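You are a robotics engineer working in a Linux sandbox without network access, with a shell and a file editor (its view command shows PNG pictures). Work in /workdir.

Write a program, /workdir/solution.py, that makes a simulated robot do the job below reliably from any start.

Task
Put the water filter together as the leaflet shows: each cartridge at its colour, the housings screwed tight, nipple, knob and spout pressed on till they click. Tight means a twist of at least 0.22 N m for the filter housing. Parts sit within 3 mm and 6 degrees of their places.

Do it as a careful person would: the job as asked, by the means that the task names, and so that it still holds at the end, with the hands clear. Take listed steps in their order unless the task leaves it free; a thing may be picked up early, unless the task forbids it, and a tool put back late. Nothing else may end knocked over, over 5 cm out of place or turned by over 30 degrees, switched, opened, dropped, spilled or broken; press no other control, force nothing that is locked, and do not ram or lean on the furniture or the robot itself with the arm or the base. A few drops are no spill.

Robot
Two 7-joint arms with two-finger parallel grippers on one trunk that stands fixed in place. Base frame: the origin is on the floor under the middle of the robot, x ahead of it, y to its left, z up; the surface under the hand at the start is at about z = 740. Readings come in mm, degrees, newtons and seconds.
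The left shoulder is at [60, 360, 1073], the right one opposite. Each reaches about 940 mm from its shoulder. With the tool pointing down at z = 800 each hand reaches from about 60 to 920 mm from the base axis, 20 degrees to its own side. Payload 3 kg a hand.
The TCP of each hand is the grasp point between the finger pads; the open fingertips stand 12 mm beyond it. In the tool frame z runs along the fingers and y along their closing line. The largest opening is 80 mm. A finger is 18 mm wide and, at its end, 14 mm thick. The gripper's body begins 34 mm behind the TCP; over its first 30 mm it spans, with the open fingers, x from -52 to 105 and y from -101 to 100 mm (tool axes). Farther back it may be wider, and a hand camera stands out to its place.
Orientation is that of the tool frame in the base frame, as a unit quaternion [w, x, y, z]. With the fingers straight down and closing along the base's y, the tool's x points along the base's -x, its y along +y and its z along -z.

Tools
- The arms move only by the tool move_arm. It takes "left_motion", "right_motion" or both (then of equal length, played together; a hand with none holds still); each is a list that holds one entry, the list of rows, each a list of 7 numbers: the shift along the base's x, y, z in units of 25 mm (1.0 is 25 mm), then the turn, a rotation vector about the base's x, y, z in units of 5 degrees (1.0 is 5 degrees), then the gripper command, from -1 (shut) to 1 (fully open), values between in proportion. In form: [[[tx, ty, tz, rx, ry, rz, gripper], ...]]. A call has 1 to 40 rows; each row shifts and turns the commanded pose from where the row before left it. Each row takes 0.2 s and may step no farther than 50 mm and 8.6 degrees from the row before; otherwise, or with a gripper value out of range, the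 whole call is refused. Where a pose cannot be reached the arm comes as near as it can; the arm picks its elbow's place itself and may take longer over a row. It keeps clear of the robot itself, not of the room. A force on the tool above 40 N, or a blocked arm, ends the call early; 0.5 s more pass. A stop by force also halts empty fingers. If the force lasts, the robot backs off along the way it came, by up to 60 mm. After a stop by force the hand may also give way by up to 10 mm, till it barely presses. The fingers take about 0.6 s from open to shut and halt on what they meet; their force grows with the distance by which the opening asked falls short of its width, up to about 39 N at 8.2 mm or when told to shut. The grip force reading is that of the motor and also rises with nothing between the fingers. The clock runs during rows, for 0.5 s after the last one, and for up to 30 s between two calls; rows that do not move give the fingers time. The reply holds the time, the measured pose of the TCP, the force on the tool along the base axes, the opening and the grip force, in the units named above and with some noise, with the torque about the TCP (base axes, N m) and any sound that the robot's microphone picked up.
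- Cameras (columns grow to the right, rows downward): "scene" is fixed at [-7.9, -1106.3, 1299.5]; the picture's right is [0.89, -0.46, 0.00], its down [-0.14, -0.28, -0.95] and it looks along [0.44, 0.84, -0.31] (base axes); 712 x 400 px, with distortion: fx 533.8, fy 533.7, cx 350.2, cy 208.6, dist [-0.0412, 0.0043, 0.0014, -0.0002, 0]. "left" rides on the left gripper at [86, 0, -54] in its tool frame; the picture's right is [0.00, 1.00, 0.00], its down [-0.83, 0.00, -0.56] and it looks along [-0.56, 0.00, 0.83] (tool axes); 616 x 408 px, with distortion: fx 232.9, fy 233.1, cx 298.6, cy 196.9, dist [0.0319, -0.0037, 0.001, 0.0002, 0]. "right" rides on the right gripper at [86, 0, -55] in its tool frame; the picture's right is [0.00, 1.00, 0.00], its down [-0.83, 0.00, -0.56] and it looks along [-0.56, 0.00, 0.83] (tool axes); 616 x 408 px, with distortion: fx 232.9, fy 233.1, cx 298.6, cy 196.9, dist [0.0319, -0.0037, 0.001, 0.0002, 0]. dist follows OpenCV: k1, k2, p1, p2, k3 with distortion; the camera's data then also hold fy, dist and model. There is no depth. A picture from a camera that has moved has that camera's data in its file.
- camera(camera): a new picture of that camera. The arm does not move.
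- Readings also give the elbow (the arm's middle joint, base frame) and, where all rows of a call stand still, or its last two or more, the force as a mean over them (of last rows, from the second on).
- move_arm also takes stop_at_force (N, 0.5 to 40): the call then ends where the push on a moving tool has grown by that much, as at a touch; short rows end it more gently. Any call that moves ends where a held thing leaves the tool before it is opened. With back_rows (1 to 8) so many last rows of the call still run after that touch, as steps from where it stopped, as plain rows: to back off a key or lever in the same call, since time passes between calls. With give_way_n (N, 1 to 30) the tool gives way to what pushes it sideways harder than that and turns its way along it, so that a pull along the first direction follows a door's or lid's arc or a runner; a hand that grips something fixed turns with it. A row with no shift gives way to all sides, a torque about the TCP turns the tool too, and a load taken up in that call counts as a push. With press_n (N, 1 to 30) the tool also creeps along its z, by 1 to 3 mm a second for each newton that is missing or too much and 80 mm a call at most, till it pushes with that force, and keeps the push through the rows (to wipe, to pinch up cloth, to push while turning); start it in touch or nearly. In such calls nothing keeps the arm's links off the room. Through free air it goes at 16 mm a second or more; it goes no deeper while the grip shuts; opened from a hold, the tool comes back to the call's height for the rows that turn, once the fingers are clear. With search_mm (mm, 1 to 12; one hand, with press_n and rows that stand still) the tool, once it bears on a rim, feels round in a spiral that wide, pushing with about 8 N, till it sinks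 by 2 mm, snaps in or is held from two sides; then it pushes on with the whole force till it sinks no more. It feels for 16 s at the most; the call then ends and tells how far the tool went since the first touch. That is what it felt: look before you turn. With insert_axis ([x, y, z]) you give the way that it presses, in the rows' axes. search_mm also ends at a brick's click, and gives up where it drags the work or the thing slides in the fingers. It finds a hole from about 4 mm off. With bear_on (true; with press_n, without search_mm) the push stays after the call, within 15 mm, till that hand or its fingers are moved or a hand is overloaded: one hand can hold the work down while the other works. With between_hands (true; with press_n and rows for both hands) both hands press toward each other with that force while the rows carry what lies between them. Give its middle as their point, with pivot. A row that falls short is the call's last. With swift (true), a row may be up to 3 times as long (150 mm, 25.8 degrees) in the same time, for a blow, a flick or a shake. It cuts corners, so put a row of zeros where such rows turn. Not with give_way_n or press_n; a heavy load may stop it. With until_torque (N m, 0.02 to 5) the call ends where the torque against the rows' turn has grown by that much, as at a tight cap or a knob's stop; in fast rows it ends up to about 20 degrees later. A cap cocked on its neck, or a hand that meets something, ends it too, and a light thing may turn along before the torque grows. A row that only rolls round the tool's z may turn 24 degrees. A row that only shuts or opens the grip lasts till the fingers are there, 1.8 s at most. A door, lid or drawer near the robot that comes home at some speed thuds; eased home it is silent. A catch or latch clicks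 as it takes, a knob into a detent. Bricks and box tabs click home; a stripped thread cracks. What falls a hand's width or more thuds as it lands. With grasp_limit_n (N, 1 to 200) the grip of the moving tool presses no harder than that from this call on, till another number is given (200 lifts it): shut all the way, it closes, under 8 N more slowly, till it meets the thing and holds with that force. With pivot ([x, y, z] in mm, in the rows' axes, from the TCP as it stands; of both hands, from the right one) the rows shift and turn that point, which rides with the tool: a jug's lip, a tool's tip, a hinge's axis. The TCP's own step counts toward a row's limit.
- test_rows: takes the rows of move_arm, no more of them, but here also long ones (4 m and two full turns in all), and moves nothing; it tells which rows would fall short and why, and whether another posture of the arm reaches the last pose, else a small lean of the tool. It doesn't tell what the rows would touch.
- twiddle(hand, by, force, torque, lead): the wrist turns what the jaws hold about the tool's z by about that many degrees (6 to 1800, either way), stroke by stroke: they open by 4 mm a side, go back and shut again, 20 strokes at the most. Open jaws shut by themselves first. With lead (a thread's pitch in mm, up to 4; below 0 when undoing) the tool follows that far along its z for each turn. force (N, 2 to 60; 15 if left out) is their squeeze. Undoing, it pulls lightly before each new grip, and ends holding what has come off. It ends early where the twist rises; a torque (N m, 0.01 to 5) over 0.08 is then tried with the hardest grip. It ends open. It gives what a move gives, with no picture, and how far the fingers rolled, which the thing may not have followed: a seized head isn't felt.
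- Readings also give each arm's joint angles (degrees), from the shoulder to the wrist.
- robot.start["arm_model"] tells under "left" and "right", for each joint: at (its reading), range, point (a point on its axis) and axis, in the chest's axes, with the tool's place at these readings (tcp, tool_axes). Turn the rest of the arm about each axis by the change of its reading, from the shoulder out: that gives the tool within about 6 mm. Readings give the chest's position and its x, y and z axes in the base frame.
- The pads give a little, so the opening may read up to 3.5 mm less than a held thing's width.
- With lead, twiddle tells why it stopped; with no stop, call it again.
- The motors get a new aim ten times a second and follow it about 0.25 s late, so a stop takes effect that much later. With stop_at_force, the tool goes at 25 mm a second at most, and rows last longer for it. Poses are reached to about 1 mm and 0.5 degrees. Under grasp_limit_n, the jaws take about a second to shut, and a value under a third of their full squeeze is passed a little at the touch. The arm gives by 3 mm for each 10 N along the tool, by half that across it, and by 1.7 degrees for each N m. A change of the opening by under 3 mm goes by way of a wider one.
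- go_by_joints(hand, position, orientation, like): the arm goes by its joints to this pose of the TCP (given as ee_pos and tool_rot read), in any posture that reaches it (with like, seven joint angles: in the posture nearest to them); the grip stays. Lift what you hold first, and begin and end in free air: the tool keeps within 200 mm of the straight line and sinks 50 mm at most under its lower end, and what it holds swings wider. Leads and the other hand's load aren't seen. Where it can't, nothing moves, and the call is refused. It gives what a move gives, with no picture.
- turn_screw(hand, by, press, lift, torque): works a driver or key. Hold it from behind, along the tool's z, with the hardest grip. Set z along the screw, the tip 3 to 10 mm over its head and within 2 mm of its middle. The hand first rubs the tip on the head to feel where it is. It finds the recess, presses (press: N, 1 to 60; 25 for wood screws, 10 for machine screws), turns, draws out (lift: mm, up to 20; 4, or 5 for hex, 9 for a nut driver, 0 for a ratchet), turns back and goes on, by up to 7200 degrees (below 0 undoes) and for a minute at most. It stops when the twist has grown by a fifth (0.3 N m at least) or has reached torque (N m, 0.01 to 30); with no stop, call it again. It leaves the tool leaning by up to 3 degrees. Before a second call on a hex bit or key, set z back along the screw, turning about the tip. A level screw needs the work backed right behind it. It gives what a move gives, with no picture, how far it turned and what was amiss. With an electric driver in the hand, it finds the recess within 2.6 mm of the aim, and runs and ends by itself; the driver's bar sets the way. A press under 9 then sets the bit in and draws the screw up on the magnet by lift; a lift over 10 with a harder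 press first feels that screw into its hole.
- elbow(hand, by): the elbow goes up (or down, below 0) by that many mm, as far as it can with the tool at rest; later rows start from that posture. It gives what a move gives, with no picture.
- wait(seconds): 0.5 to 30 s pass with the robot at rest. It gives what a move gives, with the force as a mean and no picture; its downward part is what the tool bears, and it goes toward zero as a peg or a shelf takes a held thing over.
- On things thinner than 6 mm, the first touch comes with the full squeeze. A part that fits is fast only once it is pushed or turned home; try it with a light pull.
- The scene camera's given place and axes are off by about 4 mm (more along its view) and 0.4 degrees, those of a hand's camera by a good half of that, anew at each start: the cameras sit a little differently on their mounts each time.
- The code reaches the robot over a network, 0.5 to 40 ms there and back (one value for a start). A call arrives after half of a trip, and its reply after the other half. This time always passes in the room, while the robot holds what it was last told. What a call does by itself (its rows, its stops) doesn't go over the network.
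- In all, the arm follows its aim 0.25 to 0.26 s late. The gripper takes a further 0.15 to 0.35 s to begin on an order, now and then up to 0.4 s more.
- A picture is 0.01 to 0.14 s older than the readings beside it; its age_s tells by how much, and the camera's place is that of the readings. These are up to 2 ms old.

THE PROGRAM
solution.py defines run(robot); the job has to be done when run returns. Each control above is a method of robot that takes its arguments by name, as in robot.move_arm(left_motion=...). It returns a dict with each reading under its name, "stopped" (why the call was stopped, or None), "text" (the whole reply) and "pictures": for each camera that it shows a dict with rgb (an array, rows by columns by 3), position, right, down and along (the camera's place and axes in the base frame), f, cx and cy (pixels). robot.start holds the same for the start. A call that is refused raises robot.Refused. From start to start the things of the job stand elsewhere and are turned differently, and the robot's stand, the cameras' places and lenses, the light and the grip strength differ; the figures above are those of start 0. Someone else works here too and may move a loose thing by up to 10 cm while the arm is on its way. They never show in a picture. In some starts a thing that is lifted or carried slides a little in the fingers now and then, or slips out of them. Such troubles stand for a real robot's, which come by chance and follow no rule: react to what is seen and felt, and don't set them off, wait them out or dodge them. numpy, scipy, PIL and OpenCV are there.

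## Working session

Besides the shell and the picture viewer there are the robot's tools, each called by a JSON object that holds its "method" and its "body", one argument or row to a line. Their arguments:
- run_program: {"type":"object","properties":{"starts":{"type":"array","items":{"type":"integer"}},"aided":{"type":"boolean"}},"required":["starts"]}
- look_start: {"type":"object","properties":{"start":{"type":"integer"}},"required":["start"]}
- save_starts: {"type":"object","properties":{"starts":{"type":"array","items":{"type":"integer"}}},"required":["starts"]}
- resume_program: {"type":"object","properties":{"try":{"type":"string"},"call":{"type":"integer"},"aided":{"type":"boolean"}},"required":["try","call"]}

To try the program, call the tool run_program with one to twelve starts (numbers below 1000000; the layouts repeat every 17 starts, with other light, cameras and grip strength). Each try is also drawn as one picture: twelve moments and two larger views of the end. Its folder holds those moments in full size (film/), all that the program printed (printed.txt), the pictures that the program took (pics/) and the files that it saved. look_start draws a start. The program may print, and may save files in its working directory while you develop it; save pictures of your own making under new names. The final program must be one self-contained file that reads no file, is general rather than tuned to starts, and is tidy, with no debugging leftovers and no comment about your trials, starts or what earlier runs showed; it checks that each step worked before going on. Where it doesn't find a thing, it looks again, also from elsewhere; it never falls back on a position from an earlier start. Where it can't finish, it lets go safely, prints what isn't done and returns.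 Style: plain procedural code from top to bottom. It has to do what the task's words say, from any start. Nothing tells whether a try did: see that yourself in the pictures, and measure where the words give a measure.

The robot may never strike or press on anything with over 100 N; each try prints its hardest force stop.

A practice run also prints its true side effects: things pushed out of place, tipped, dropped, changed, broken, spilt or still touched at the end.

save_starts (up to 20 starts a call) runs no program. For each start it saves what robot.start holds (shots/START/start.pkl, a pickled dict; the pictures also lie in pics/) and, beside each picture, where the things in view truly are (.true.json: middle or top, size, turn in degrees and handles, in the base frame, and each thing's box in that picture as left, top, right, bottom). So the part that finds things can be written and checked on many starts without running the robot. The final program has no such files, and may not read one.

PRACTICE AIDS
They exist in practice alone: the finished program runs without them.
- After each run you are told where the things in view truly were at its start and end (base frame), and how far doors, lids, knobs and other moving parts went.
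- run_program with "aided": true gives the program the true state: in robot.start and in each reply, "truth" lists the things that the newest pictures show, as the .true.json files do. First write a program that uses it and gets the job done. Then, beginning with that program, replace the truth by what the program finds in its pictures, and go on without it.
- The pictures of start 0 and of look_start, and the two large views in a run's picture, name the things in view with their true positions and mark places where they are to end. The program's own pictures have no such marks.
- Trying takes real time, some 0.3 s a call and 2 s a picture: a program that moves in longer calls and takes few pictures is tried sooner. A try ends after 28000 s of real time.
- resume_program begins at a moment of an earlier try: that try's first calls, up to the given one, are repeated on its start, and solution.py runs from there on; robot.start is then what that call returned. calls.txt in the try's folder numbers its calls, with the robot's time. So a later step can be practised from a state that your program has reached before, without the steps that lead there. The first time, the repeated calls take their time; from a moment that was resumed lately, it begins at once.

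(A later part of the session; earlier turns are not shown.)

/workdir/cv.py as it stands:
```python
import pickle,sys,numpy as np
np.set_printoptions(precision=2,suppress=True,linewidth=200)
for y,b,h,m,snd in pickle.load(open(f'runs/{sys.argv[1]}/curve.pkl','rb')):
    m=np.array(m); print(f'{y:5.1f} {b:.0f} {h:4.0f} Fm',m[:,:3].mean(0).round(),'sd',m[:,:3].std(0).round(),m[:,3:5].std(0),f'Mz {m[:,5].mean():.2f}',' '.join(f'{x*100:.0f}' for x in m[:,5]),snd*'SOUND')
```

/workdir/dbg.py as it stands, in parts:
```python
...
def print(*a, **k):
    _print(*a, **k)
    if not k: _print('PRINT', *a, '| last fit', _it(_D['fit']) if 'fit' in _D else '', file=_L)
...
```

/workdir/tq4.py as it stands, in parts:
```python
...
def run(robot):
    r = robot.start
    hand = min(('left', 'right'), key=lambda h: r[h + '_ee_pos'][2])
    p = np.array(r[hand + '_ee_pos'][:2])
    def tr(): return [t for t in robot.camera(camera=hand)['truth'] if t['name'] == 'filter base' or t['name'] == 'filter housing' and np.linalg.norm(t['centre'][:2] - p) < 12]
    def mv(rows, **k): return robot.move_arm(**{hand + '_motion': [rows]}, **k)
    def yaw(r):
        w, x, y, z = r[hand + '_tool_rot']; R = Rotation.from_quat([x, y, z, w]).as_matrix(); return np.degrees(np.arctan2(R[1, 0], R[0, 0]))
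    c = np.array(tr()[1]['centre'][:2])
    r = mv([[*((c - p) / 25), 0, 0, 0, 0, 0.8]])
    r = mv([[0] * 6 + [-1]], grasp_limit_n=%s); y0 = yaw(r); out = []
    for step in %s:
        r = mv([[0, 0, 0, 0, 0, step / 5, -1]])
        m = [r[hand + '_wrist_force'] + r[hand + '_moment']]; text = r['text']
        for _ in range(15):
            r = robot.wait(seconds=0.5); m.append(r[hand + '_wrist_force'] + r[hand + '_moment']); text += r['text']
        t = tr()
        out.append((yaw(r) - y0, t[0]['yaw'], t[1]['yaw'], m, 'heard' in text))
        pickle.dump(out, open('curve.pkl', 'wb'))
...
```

{"method": "resume_program", "body": {
  "try": "034_start135",
  "call": 242,
  "aided": true
}}

```text
start 135: the program ran to its end; ended at 595 s after 20 calls; force stops 1, the hardest at 40 N; side effects: filter housing2 is still touched; picture: runs/036_start135/film.png
truly, at the start (base frame, mm): filter base middle [682.0, 90.0, 771.0], turned -171.0 degrees; sealing ring middle [618.0, 564.0, 758.0], turned -91.0 degrees; sediment cartridge middle [674.0, 295.0, 792.0], turned 61.0 degrees; sealing ring middle [616.0, 476.0, 758.0], turned -91.0 degrees; carbon cartridge middle [716.0, 599.0, 800.0], turned -170.0 degrees; sealing ring middle [615.0, 388.0, 758.0], turned -91.0 degrees; ceramic cartridge middle [681.0, 480.0, 800.0], turned -84.0 degrees; filter housing middle [765.0, -76.0, 811.0], turned 130.0 degrees; filter housing middle [763.0, -167.0, 811.0], turned 17.0 degrees; filter housing middle [755.0, -261.0, 811.0], turned -156.0 degrees; hose nipple middle [625.0, -58.0, 770.0], turned -172.0 degrees; flow knob middle [542.0, -130.0, 751.0], turned 48.0 degrees; swivel spout middle [643.0, -245.0, 838.0], turned -90.0 degrees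; parts board middle [708.0, -165.0, 757.0], turned -90.0 degrees; parts board middle [701.0, 475.0, 753.0], turned -91.0 degrees
truly, at the end (base frame, mm): filter base middle [683.0, 89.0, 771.0], turned -172.0 degrees; sealing ring middle [686.0, 64.0, 774.0], turned -93.0 degrees; sediment cartridge middle [772.0, 76.0, 838.0], turned 61.0 degrees; sealing ring middle [773.0, 75.0, 774.0], turned -118.0 degrees; carbon cartridge middle [687.0, 64.0, 838.0], turned -168.0 degrees; ceramic cartridge middle [601.0, 52.0, 838.0], turned -80.0 degrees; filter housing middle [686.0, 63.0, 840.0], turned 123.0 degrees; filter housing middle [600.0, 51.0, 840.0], turned 11.0 degrees; filter housing middle [772.0, 76.0, 840.0], turned -152.0 degrees; hose nipple middle [625.0, -58.0, 770.0], turned -172.0 degrees; flow knob middle [542.0, -130.0, 751.0], turned 48.0 degrees; swivel spout middle [643.0, -245.0, 838.0], turned -90.0 degrees; leaflet middle [987.0, 172.0, 873.0], turned -93.0 degrees; parts board middle [708.0, -165.0, 757.0], turned -90.0 degrees; parts board middle [701.0, 475.0, 753.0], turned -91.0 degrees
['stops so far: 1, the hardest at 40 N', 'fingers rolled: 682.0', 'stopped: the twist at the wrist rose to the torque asked for']
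```

```bash
cd /workdir && python3 cv.py 035_start131; python3 cv.py 036_start135
```

```text
  0.0 -6 -112 Fm [0. 0. 0.] sd [1. 1. 1.] [0.1  0.39] Mz -0.02 -25 29 -28 -27 13 23 23 -19 -28 6 -28 18 -13 17 32 -18 
  0.1 -172 -152 Fm [ 0. -0.  0.] sd [1. 1. 1.] [0.4 0.2] Mz 0.04 32 4 22 -12 -6 27 -14 17 -15 25 15 -7 -21 -6 27 -18 
```

```bash
cd /workdir && python3 tq4.py 200 "[0]+[2]*7"; sed -i "s/^    r = robot.start$/    r = robot.start; print([l for l in r['text'].split('\\\\n') if l.startswith(('stop', 'fingers'))])/" solution.py; sed -n 182,196p runs/034_start131/calls.txt | tr '\n' ';'; echo; sed -n 199,242p runs/034_start135/calls.txt | tr '\n' ';' | sed 's/ s move_arm//g'
```

```text
182 334.5 s move_arm;183 335.2 s move_arm;184 335.9 s move_arm;185 336.7 s move_arm;186 337.4 s move_arm;187 338.1 s move_arm;188 340.9 s move_arm;189 344.6 s move_arm;190 344.6 s camera;191 346.0 s move_arm;192 346.8 s move_arm;193 349.7 s move_arm;194 350.8 s move_arm;195 351.8 s move_arm;196 414.6 s twiddle;
199 456.2;200 458.1;201 458.1 s camera;202 463.3;203 463.3 s camera;204 464.8;205 467.2;206 468.2;207 469.8;208 472.1;209 477.0;210 477.0 s camera;211 478.1;212 480.4;213 483.4;214 484.5;215 486.4;216 492.1;217 496.4;218 496.4 s camera;219 497.9;220 500.4;221 501.3;222 502.9;223 505.2;224 508.4;225 508.4 s camera;226 509.9;227 510.6;228 511.3;229 512.0;230 514.7;231 518.4;232 518.4 s camera;233 520.0;234 520.7;235 521.4;236 522.1;237 522.8;238 523.5;239 525.5;240 526.6;241 527.5;242 576.8 s twiddle;
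```

{"method": "resume_program", "body": {
  "try": "034_start131",
  "call": 196,
  "aided": true
}}

```text
start 131: the program ran to its end; ended at 546 s after 139 calls; force stops 1, the hardest at 40 N; side effects: filter housing0 is still touched; picture: runs/037_start131/film.png
truly, at the start (base frame, mm): filter base middle [575.0, 68.0, 771.0], turned -4.0 degrees; sealing ring middle [524.0, 449.0, 758.0], turned -90.0 degrees; sediment cartridge middle [645.0, 176.0, 773.0], turned 22.0 degrees; sealing ring middle [525.0, 361.0, 758.0], turned -90.0 degrees; carbon cartridge middle [698.0, 433.0, 800.0], turned -87.0 degrees; sealing ring middle [526.0, 273.0, 758.0], turned -90.0 degrees; ceramic cartridge middle [603.0, 298.0, 800.0], turned -74.0 degrees; filter housing middle [728.0, -201.0, 811.0], turned 173.0 degrees; filter housing middle [678.0, -285.0, 811.0], turned -101.0 degrees; filter housing middle [662.0, -372.0, 811.0], turned -101.0 degrees; hose nipple middle [538.0, -74.0, 762.0], turned -59.0 degrees; flow knob middle [448.0, -178.0, 755.0], turned 134.0 degrees; swivel spout middle [516.0, -336.0, 838.0], turned -101.0 degrees; parts board middle [594.0, -270.0, 757.0], turned -101.0 degrees; leaflet middle [902.0, 15.0, 873.0], turned -95.0 degrees; parts board middle [610.0, 361.0, 753.0], turned -90.0 degrees
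truly, at the end (base frame, mm): filter base middle [574.0, 69.0, 771.0], turned -5.0 degrees; sealing ring middle [663.0, 88.0, 774.0], turned -91.0 degrees; sediment cartridge middle [490.0, 103.0, 838.0], turned -124.0 degrees; sealing ring middle [576.0, 95.0, 774.0], turned -32.0 degrees; carbon cartridge middle [577.0, 95.0, 838.0], turned -85.0 degrees; sealing ring middle [490.0, 103.0, 774.0], turned -101.0 degrees; ceramic cartridge middle [663.0, 88.0, 838.0], turned -78.0 degrees; filter housing middle [576.0, 95.0, 840.0], turned 173.0 degrees; filter housing middle [678.0, -285.0, 811.0], turned -101.0 degrees; filter housing middle [662.0, -372.0, 811.0], turned -101.0 degrees; hose nipple middle [538.0, -74.0, 762.0], turned -59.0 degrees; flow knob middle [448.0, -178.0, 755.0], turned 134.0 degrees; swivel spout middle [515.0, -336.0, 838.0], turned -101.0 degrees; parts board middle [610.0, 361.0, 753.0], turned -90.0 degrees; leaflet middle [902.0, 15.0, 873.0], turned -95.0 degrees; parts board middle [594.0, -270.0, 757.0], turned -101.0 degrees
['stops so far: 1, the hardest at 40 N', 'fingers rolled: 724.0', 'stopped: the twist at the wrist rose to the torque asked for']
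```

{"method": "resume_program", "body": {
  "try": "034_start135",
  "call": 168,
  "aided": true
}}

```text
start 135: the program ran to its end; ended at 487 s after 139 calls; force stops 1, the hardest at 40 N; side effects: filter housing1 is still touched; picture: runs/038_start135/film.png
truly, at the start (base frame, mm): filter base middle [682.0, 90.0, 771.0], turned -171.0 degrees; sealing ring middle [618.0, 564.0, 758.0], turned -91.0 degrees; sediment cartridge middle [674.0, 295.0, 792.0], turned 61.0 degrees; sealing ring middle [616.0, 476.0, 758.0], turned -91.0 degrees; carbon cartridge middle [716.0, 599.0, 800.0], turned -170.0 degrees; sealing ring middle [615.0, 388.0, 758.0], turned -91.0 degrees; ceramic cartridge middle [681.0, 480.0, 800.0], turned -84.0 degrees; filter housing middle [765.0, -76.0, 811.0], turned 130.0 degrees; filter housing middle [763.0, -167.0, 811.0], turned 17.0 degrees; filter housing middle [755.0, -261.0, 811.0], turned -156.0 degrees; hose nipple middle [625.0, -58.0, 770.0], turned -172.0 degrees; flow knob middle [542.0, -130.0, 751.0], turned 48.0 degrees; swivel spout middle [643.0, -245.0, 838.0], turned -90.0 degrees; parts board middle [708.0, -165.0, 757.0], turned -90.0 degrees; parts board middle [701.0, 475.0, 753.0], turned -91.0 degrees
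truly, at the end (base frame, mm): filter base middle [681.0, 89.0, 771.0], turned -172.0 degrees; sealing ring middle [685.0, 64.0, 774.0], turned -93.0 degrees; sediment cartridge middle [771.0, 76.0, 838.0], turned 61.0 degrees; sealing ring middle [772.0, 76.0, 774.0], turned -118.0 degrees; carbon cartridge middle [686.0, 64.0, 838.0], turned -167.0 degrees; sealing ring middle [599.0, 51.0, 774.0], turned -91.0 degrees; ceramic cartridge middle [600.0, 51.0, 838.0], turned -80.0 degrees; filter housing middle [765.0, -76.0, 811.0], turned 130.0 degrees; filter housing middle [599.0, 51.0, 840.0], turned 25.0 degrees; filter housing middle [755.0, -261.0, 811.0], turned -156.0 degrees; hose nipple middle [625.0, -58.0, 770.0], turned -172.0 degrees; flow knob middle [542.0, -130.0, 751.0], turned 48.0 degrees; parts board middle [708.0, -165.0, 757.0], turned -90.0 degrees; leaflet middle [987.0, 172.0, 873.0], turned -93.0 degrees
['stops so far: 1, the hardest at 40 N', 'fingers rolled: 735.0', 'stopped: the twist at the wrist rose to the torque asked for']
```

```bash
cd /workdir && python3 cv.py 037_start131; python3 cv.py 038_start135; cp solution_034.py solution.py
```

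```text
  0.3 -5  163 Fm [ 0. -0.  1.] sd [1. 0. 1.] [0.05 0.75] Mz 0.15 29 -14 29 48 -31 47 -16 26 -1 38 48 -29 53 -10 28 -9 
  2.5 -5  164 Fm [4. 1. 1.] sd [1. 1. 1.] [0.05 0.71] Mz 0.08 -52 25 -34 21 -20 30 48 -26 44 -12 33 -19 22 49 -36 55 
  4.4 -5  166 Fm [ 0. -1.  1.] sd [1. 1. 1.] [0.08 0.68] Mz -0.01 -29 -29 26 -15 25 -18 -27 36 -28 26 -20 27 36 -30 35 -27 
  6.3 -5  167 Fm [ 1. -3.  1.] sd [1. 1. 1.] [0.09 0.78] Mz 0.01 -28 9 26 -20 30 -13 7 -21 17 30 -19 28 -23 18 -7 -22 
  8.1 -5  168 Fm [0. 0. 1.] sd [1. 1. 1.] [0.13 0.78] Mz -0.01 -22 16 0 12 -8 -14 19 -15 11 -5 12 -10 -19 20 -18 12 
 10.2 -5  170 Fm [4. 0. 1.] sd [1. 1. 1.] [0.17 0.72] Mz 0.04 4 9 -9 12 -5 2 -2 8 13 -7 18 -3 4 -9 13 10 
 12.1 -5  172 Fm [3. 2. 0.] sd [1. 1. 1.] [0.2  0.74] Mz -0.01 10 -7 1 -6 -7 10 -6 8 -6 1 -6 -6 10 -5 1 -8 
 14.3 -5  173 Fm [4. 2. 0.] sd [1. 1. 1.] [0.24 0.73] Mz -0.01 -4 -2 -4 -2 4 -5 4 -3 1 -7 0 7 1 4 -4 1 
  0.0 -172   11 Fm [-0.  0.  1.] sd [1. 1. 1.] [0.23 0.53] Mz 0.02 -13 -14 -13 -13 -15 -16 -11 13 15 13 15 14 14 11 15 12 
  2.1 -172   13 Fm [1. 4. 0.] sd [1. 1. 1.] [0.24 0.51] Mz -0.04 -11 11 12 11 14 9 -8 -11 -10 -9 -14 -10 -13 -11 -9 -11 
  4.0 -172   15 Fm [1. 3. 1.] sd [1. 0. 1.] [0.27 0.5 ] Mz 0.03 -11 -10 -10 -10 -4 6 11 8 12 9 10 11 15 10 11 -6 
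  6.2 -172   17 Fm [ 2.  6. -0.] sd [1. 1. 1.] [0.17 0.22] Mz -0.02 -7 -6 6 -2 -1 -1 -3 0 -6 -5 -4 -3 -3 -4 5 7 
  7.9 -172   19 Fm [0. 4. 0.] sd [1. 1. 1.] [0.16 0.22] Mz 0.00 -5 2 -1 2 6 -1 -1 5 3 2 -5 2 1 0 -7 -1 
 10.0 -172   21 Fm [-0.  0.  1.] sd [1. 1. 1.] [0.19 0.26] Mz 0.00 0 5 -2 -2 4 -4 0 -1 4 3 -1 -6 3 7 -7 0 
 11.8 -172   23 Fm [4. 4. 0.] sd [1. 1. 0.] [0.26 0.31] Mz -0.00 7 2 4 2 -1 2 -2 -3 4 3 -6 -7 -5 -1 -1 -3 
 14.0 -172   25 Fm [-0. -1.  0.] sd [1. 1. 1.] [0.18 0.25] Mz -0.01 -1 -4 -2 0 1 -5 -3 0 -4 -1 5 4 -1 -3 -2 0 
```

```bash
cd /workdir && python3 tq4.py 200 "[0]+[-1]*14"
```

```text
(no output)
```

{"method": "resume_program", "body": {
  "try": "034_start135",
  "call": 168,
  "aided": true
}}

```text
start 135: the program ran to its end; ended at 597 s after 258 calls; force stops 0; side effects: filter housing1 is still touched; picture: runs/039_start135/film.png
truly, at the start (base frame, mm): filter base middle [682.0, 90.0, 771.0], turned -171.0 degrees; sealing ring middle [618.0, 564.0, 758.0], turned -91.0 degrees; sediment cartridge middle [674.0, 295.0, 792.0], turned 61.0 degrees; sealing ring middle [616.0, 476.0, 758.0], turned -91.0 degrees; carbon cartridge middle [716.0, 599.0, 800.0], turned -170.0 degrees; sealing ring middle [615.0, 388.0, 758.0], turned -91.0 degrees; ceramic cartridge middle [681.0, 480.0, 800.0], turned -84.0 degrees; filter housing middle [765.0, -76.0, 811.0], turned 130.0 degrees; filter housing middle [763.0, -167.0, 811.0], turned 17.0 degrees; filter housing middle [755.0, -261.0, 811.0], turned -156.0 degrees; hose nipple middle [625.0, -58.0, 770.0], turned -172.0 degrees; flow knob middle [542.0, -130.0, 751.0], turned 48.0 degrees; swivel spout middle [643.0, -245.0, 838.0], turned -90.0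 degrees; parts board middle [708.0, -165.0, 757.0], turned -90.0 degrees; parts board middle [701.0, 475.0, 753.0], turned -91.0 degrees
truly, at the end (base frame, mm): filter base middle [681.0, 89.0, 771.0], turned -172.0 degrees; sealing ring middle [685.0, 64.0, 774.0], turned -93.0 degrees; sediment cartridge middle [771.0, 76.0, 838.0], turned 61.0 degrees; sealing ring middle [772.0, 76.0, 774.0], turned -118.0 degrees; carbon cartridge middle [686.0, 64.0, 838.0], turned -167.0 degrees; sealing ring middle [599.0, 51.0, 774.0], turned -93.0 degrees; ceramic cartridge middle [600.0, 51.0, 838.0], turned -80.0 degrees; filter housing middle [765.0, -76.0, 811.0], turned 130.0 degrees; filter housing middle [599.0, 51.0, 840.0], turned 8.0 degrees; filter housing middle [755.0, -261.0, 811.0], turned -156.0 degrees; hose nipple middle [625.0, -58.0, 770.0], turned -172.0 degrees; flow knob middle [542.0, -130.0, 751.0], turned 48.0 degrees; parts board middle [708.0, -165.0, 757.0], turned -90.0 degrees; leaflet middle [987.0, 172.0, 873.0], turned -93.0 degrees
```

```bash
cd /workdir && python3 cv.py 039_start135; cp solution_034.py solution.py
```

```text
  0.0 -172   11 Fm [-0.  0.  1.] sd [1. 1. 1.] [0.22 0.49] Mz -0.04 15 13 -17 -18 -17 -16 -14 -15 -14 -12 -14 -12 14 13 17 14 
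 -0.9 -172   11 Fm [1. 3. 0.] sd [1. 1. 1.] [0.21 0.44] Mz 0.10 24 31 28 22 20 20 19 16 13 12 15 -14 -9 -17 -15 -11 
 -1.9 -172   10 Fm [0. 3. 1.] sd [1. 1. 1.] [0.2  0.45] Mz 0.04 34 18 3 -4 -6 -12 -13 -15 -12 -14 18 16 18 12 13 12 
 -3.0 -172   10 Fm [0. 4. 0.] sd [0. 0. 1.] [0.18 0.43] Mz 0.06 42 27 24 17 28 23 18 14 10 -15 -14 -15 -15 -20 -15 -16 
 -3.9 -172   10 Fm [0. 0. 1.] sd [1. 2. 1.] [0.17 0.5 ] Mz 0.09 34 18 9 -1 -7 -10 -11 15 14 16 12 13 13 7 8 16 
 -5.1 -172   10 Fm [ 0. -0.  0.] sd [1. 1. 1.] [0.09 0.27] Mz 0.21 45 36 32 31 13 21 14 26 23 22 20 8 14 10 8 10 
 -6.2 -172   10 Fm [3. 2. 1.] sd [1. 1. 1.] [0.19 0.45] Mz 0.01 34 36 3 -4 -13 -12 -17 -17 -17 -20 7 5 10 5 10 10 
 -6.9 -172   10 Fm [4. 2. 0.] sd [1. 0. 1.] [0.19 0.45] Mz -0.04 22 26 21 16 -11 -18 -18 -17 -17 -15 -15 -17 -16 -19 7 7 
 -8.0 -172   10 Fm [1. 4. 0.] sd [1. 1. 1.] [0.19 0.47] Mz -0.01 43 34 28 -7 -14 -16 -21 -23 -18 -15 -13 -19 -15 15 17 12 
 -9.0 -172   10 Fm [-0.  4.  0.] sd [1. 1. 1.] [0.17 0.55] Mz 0.01 51 30 1 -14 -19 -17 -19 -21 -18 -17 -21 -18 23 25 28 25 
 -9.9 -172    9 Fm [-1.  4.  2.] sd [1. 1. 1.] [0.18 0.7 ] Mz 0.13 54 44 40 36 34 23 25 20 22 21 -23 -15 -16 -18 -19 -14 
-10.9 -172    9 Fm [-0.  3.  1.] sd [1. 0. 1.] [0.13 0.69] Mz 0.19 31 -2 -12 -16 34 36 36 38 35 25 24 28 26 25 24 -24 
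-11.8 -172    9 Fm [1. 1. 1.] sd [1. 1. 1.] [0.08 0.63] Mz -0.06 48 43 34 -19 -25 -24 22 26 -27 -28 -27 -25 -27 -27 -18 -19 
-12.7 -172    8 Fm [-0. -1.  0.] sd [1. 1. 0.] [0.07 0.7 ] Mz 0.03 56 46 -26 -28 -32 -36 -32 -15 -16 -15 -14 -10 43 42 38 41 
-13.7 -172    8 Fm [-1. -1. -0.] sd [1. 1. 1.] [0.06 0.65] Mz 0.09 70 -8 -17 -22 -25 -28 -12 -9 -10 -12 -14 47 47 47 41 48 
```

```bash
cd /workdir && cmp solution.py solution_034.py && echo same && wc solution.py && python3 -c "import ast;ast.parse(open('solution.py').read());print('parses')" && grep -nE "open\(|pickle|imwrite|\.save\(|truth|np\.load|start [0-9]|trial|debug|TODO" solution.py | head -20; grep -nE "^(import|from) " solution.py; grep -c "print(" solution.py
```

```text
same
 1831 11974 91115 solution.py
parses
7:import re
9:import cv2
10:import numpy as np
11:from scipy.spatial.transform import Rotation
4
```

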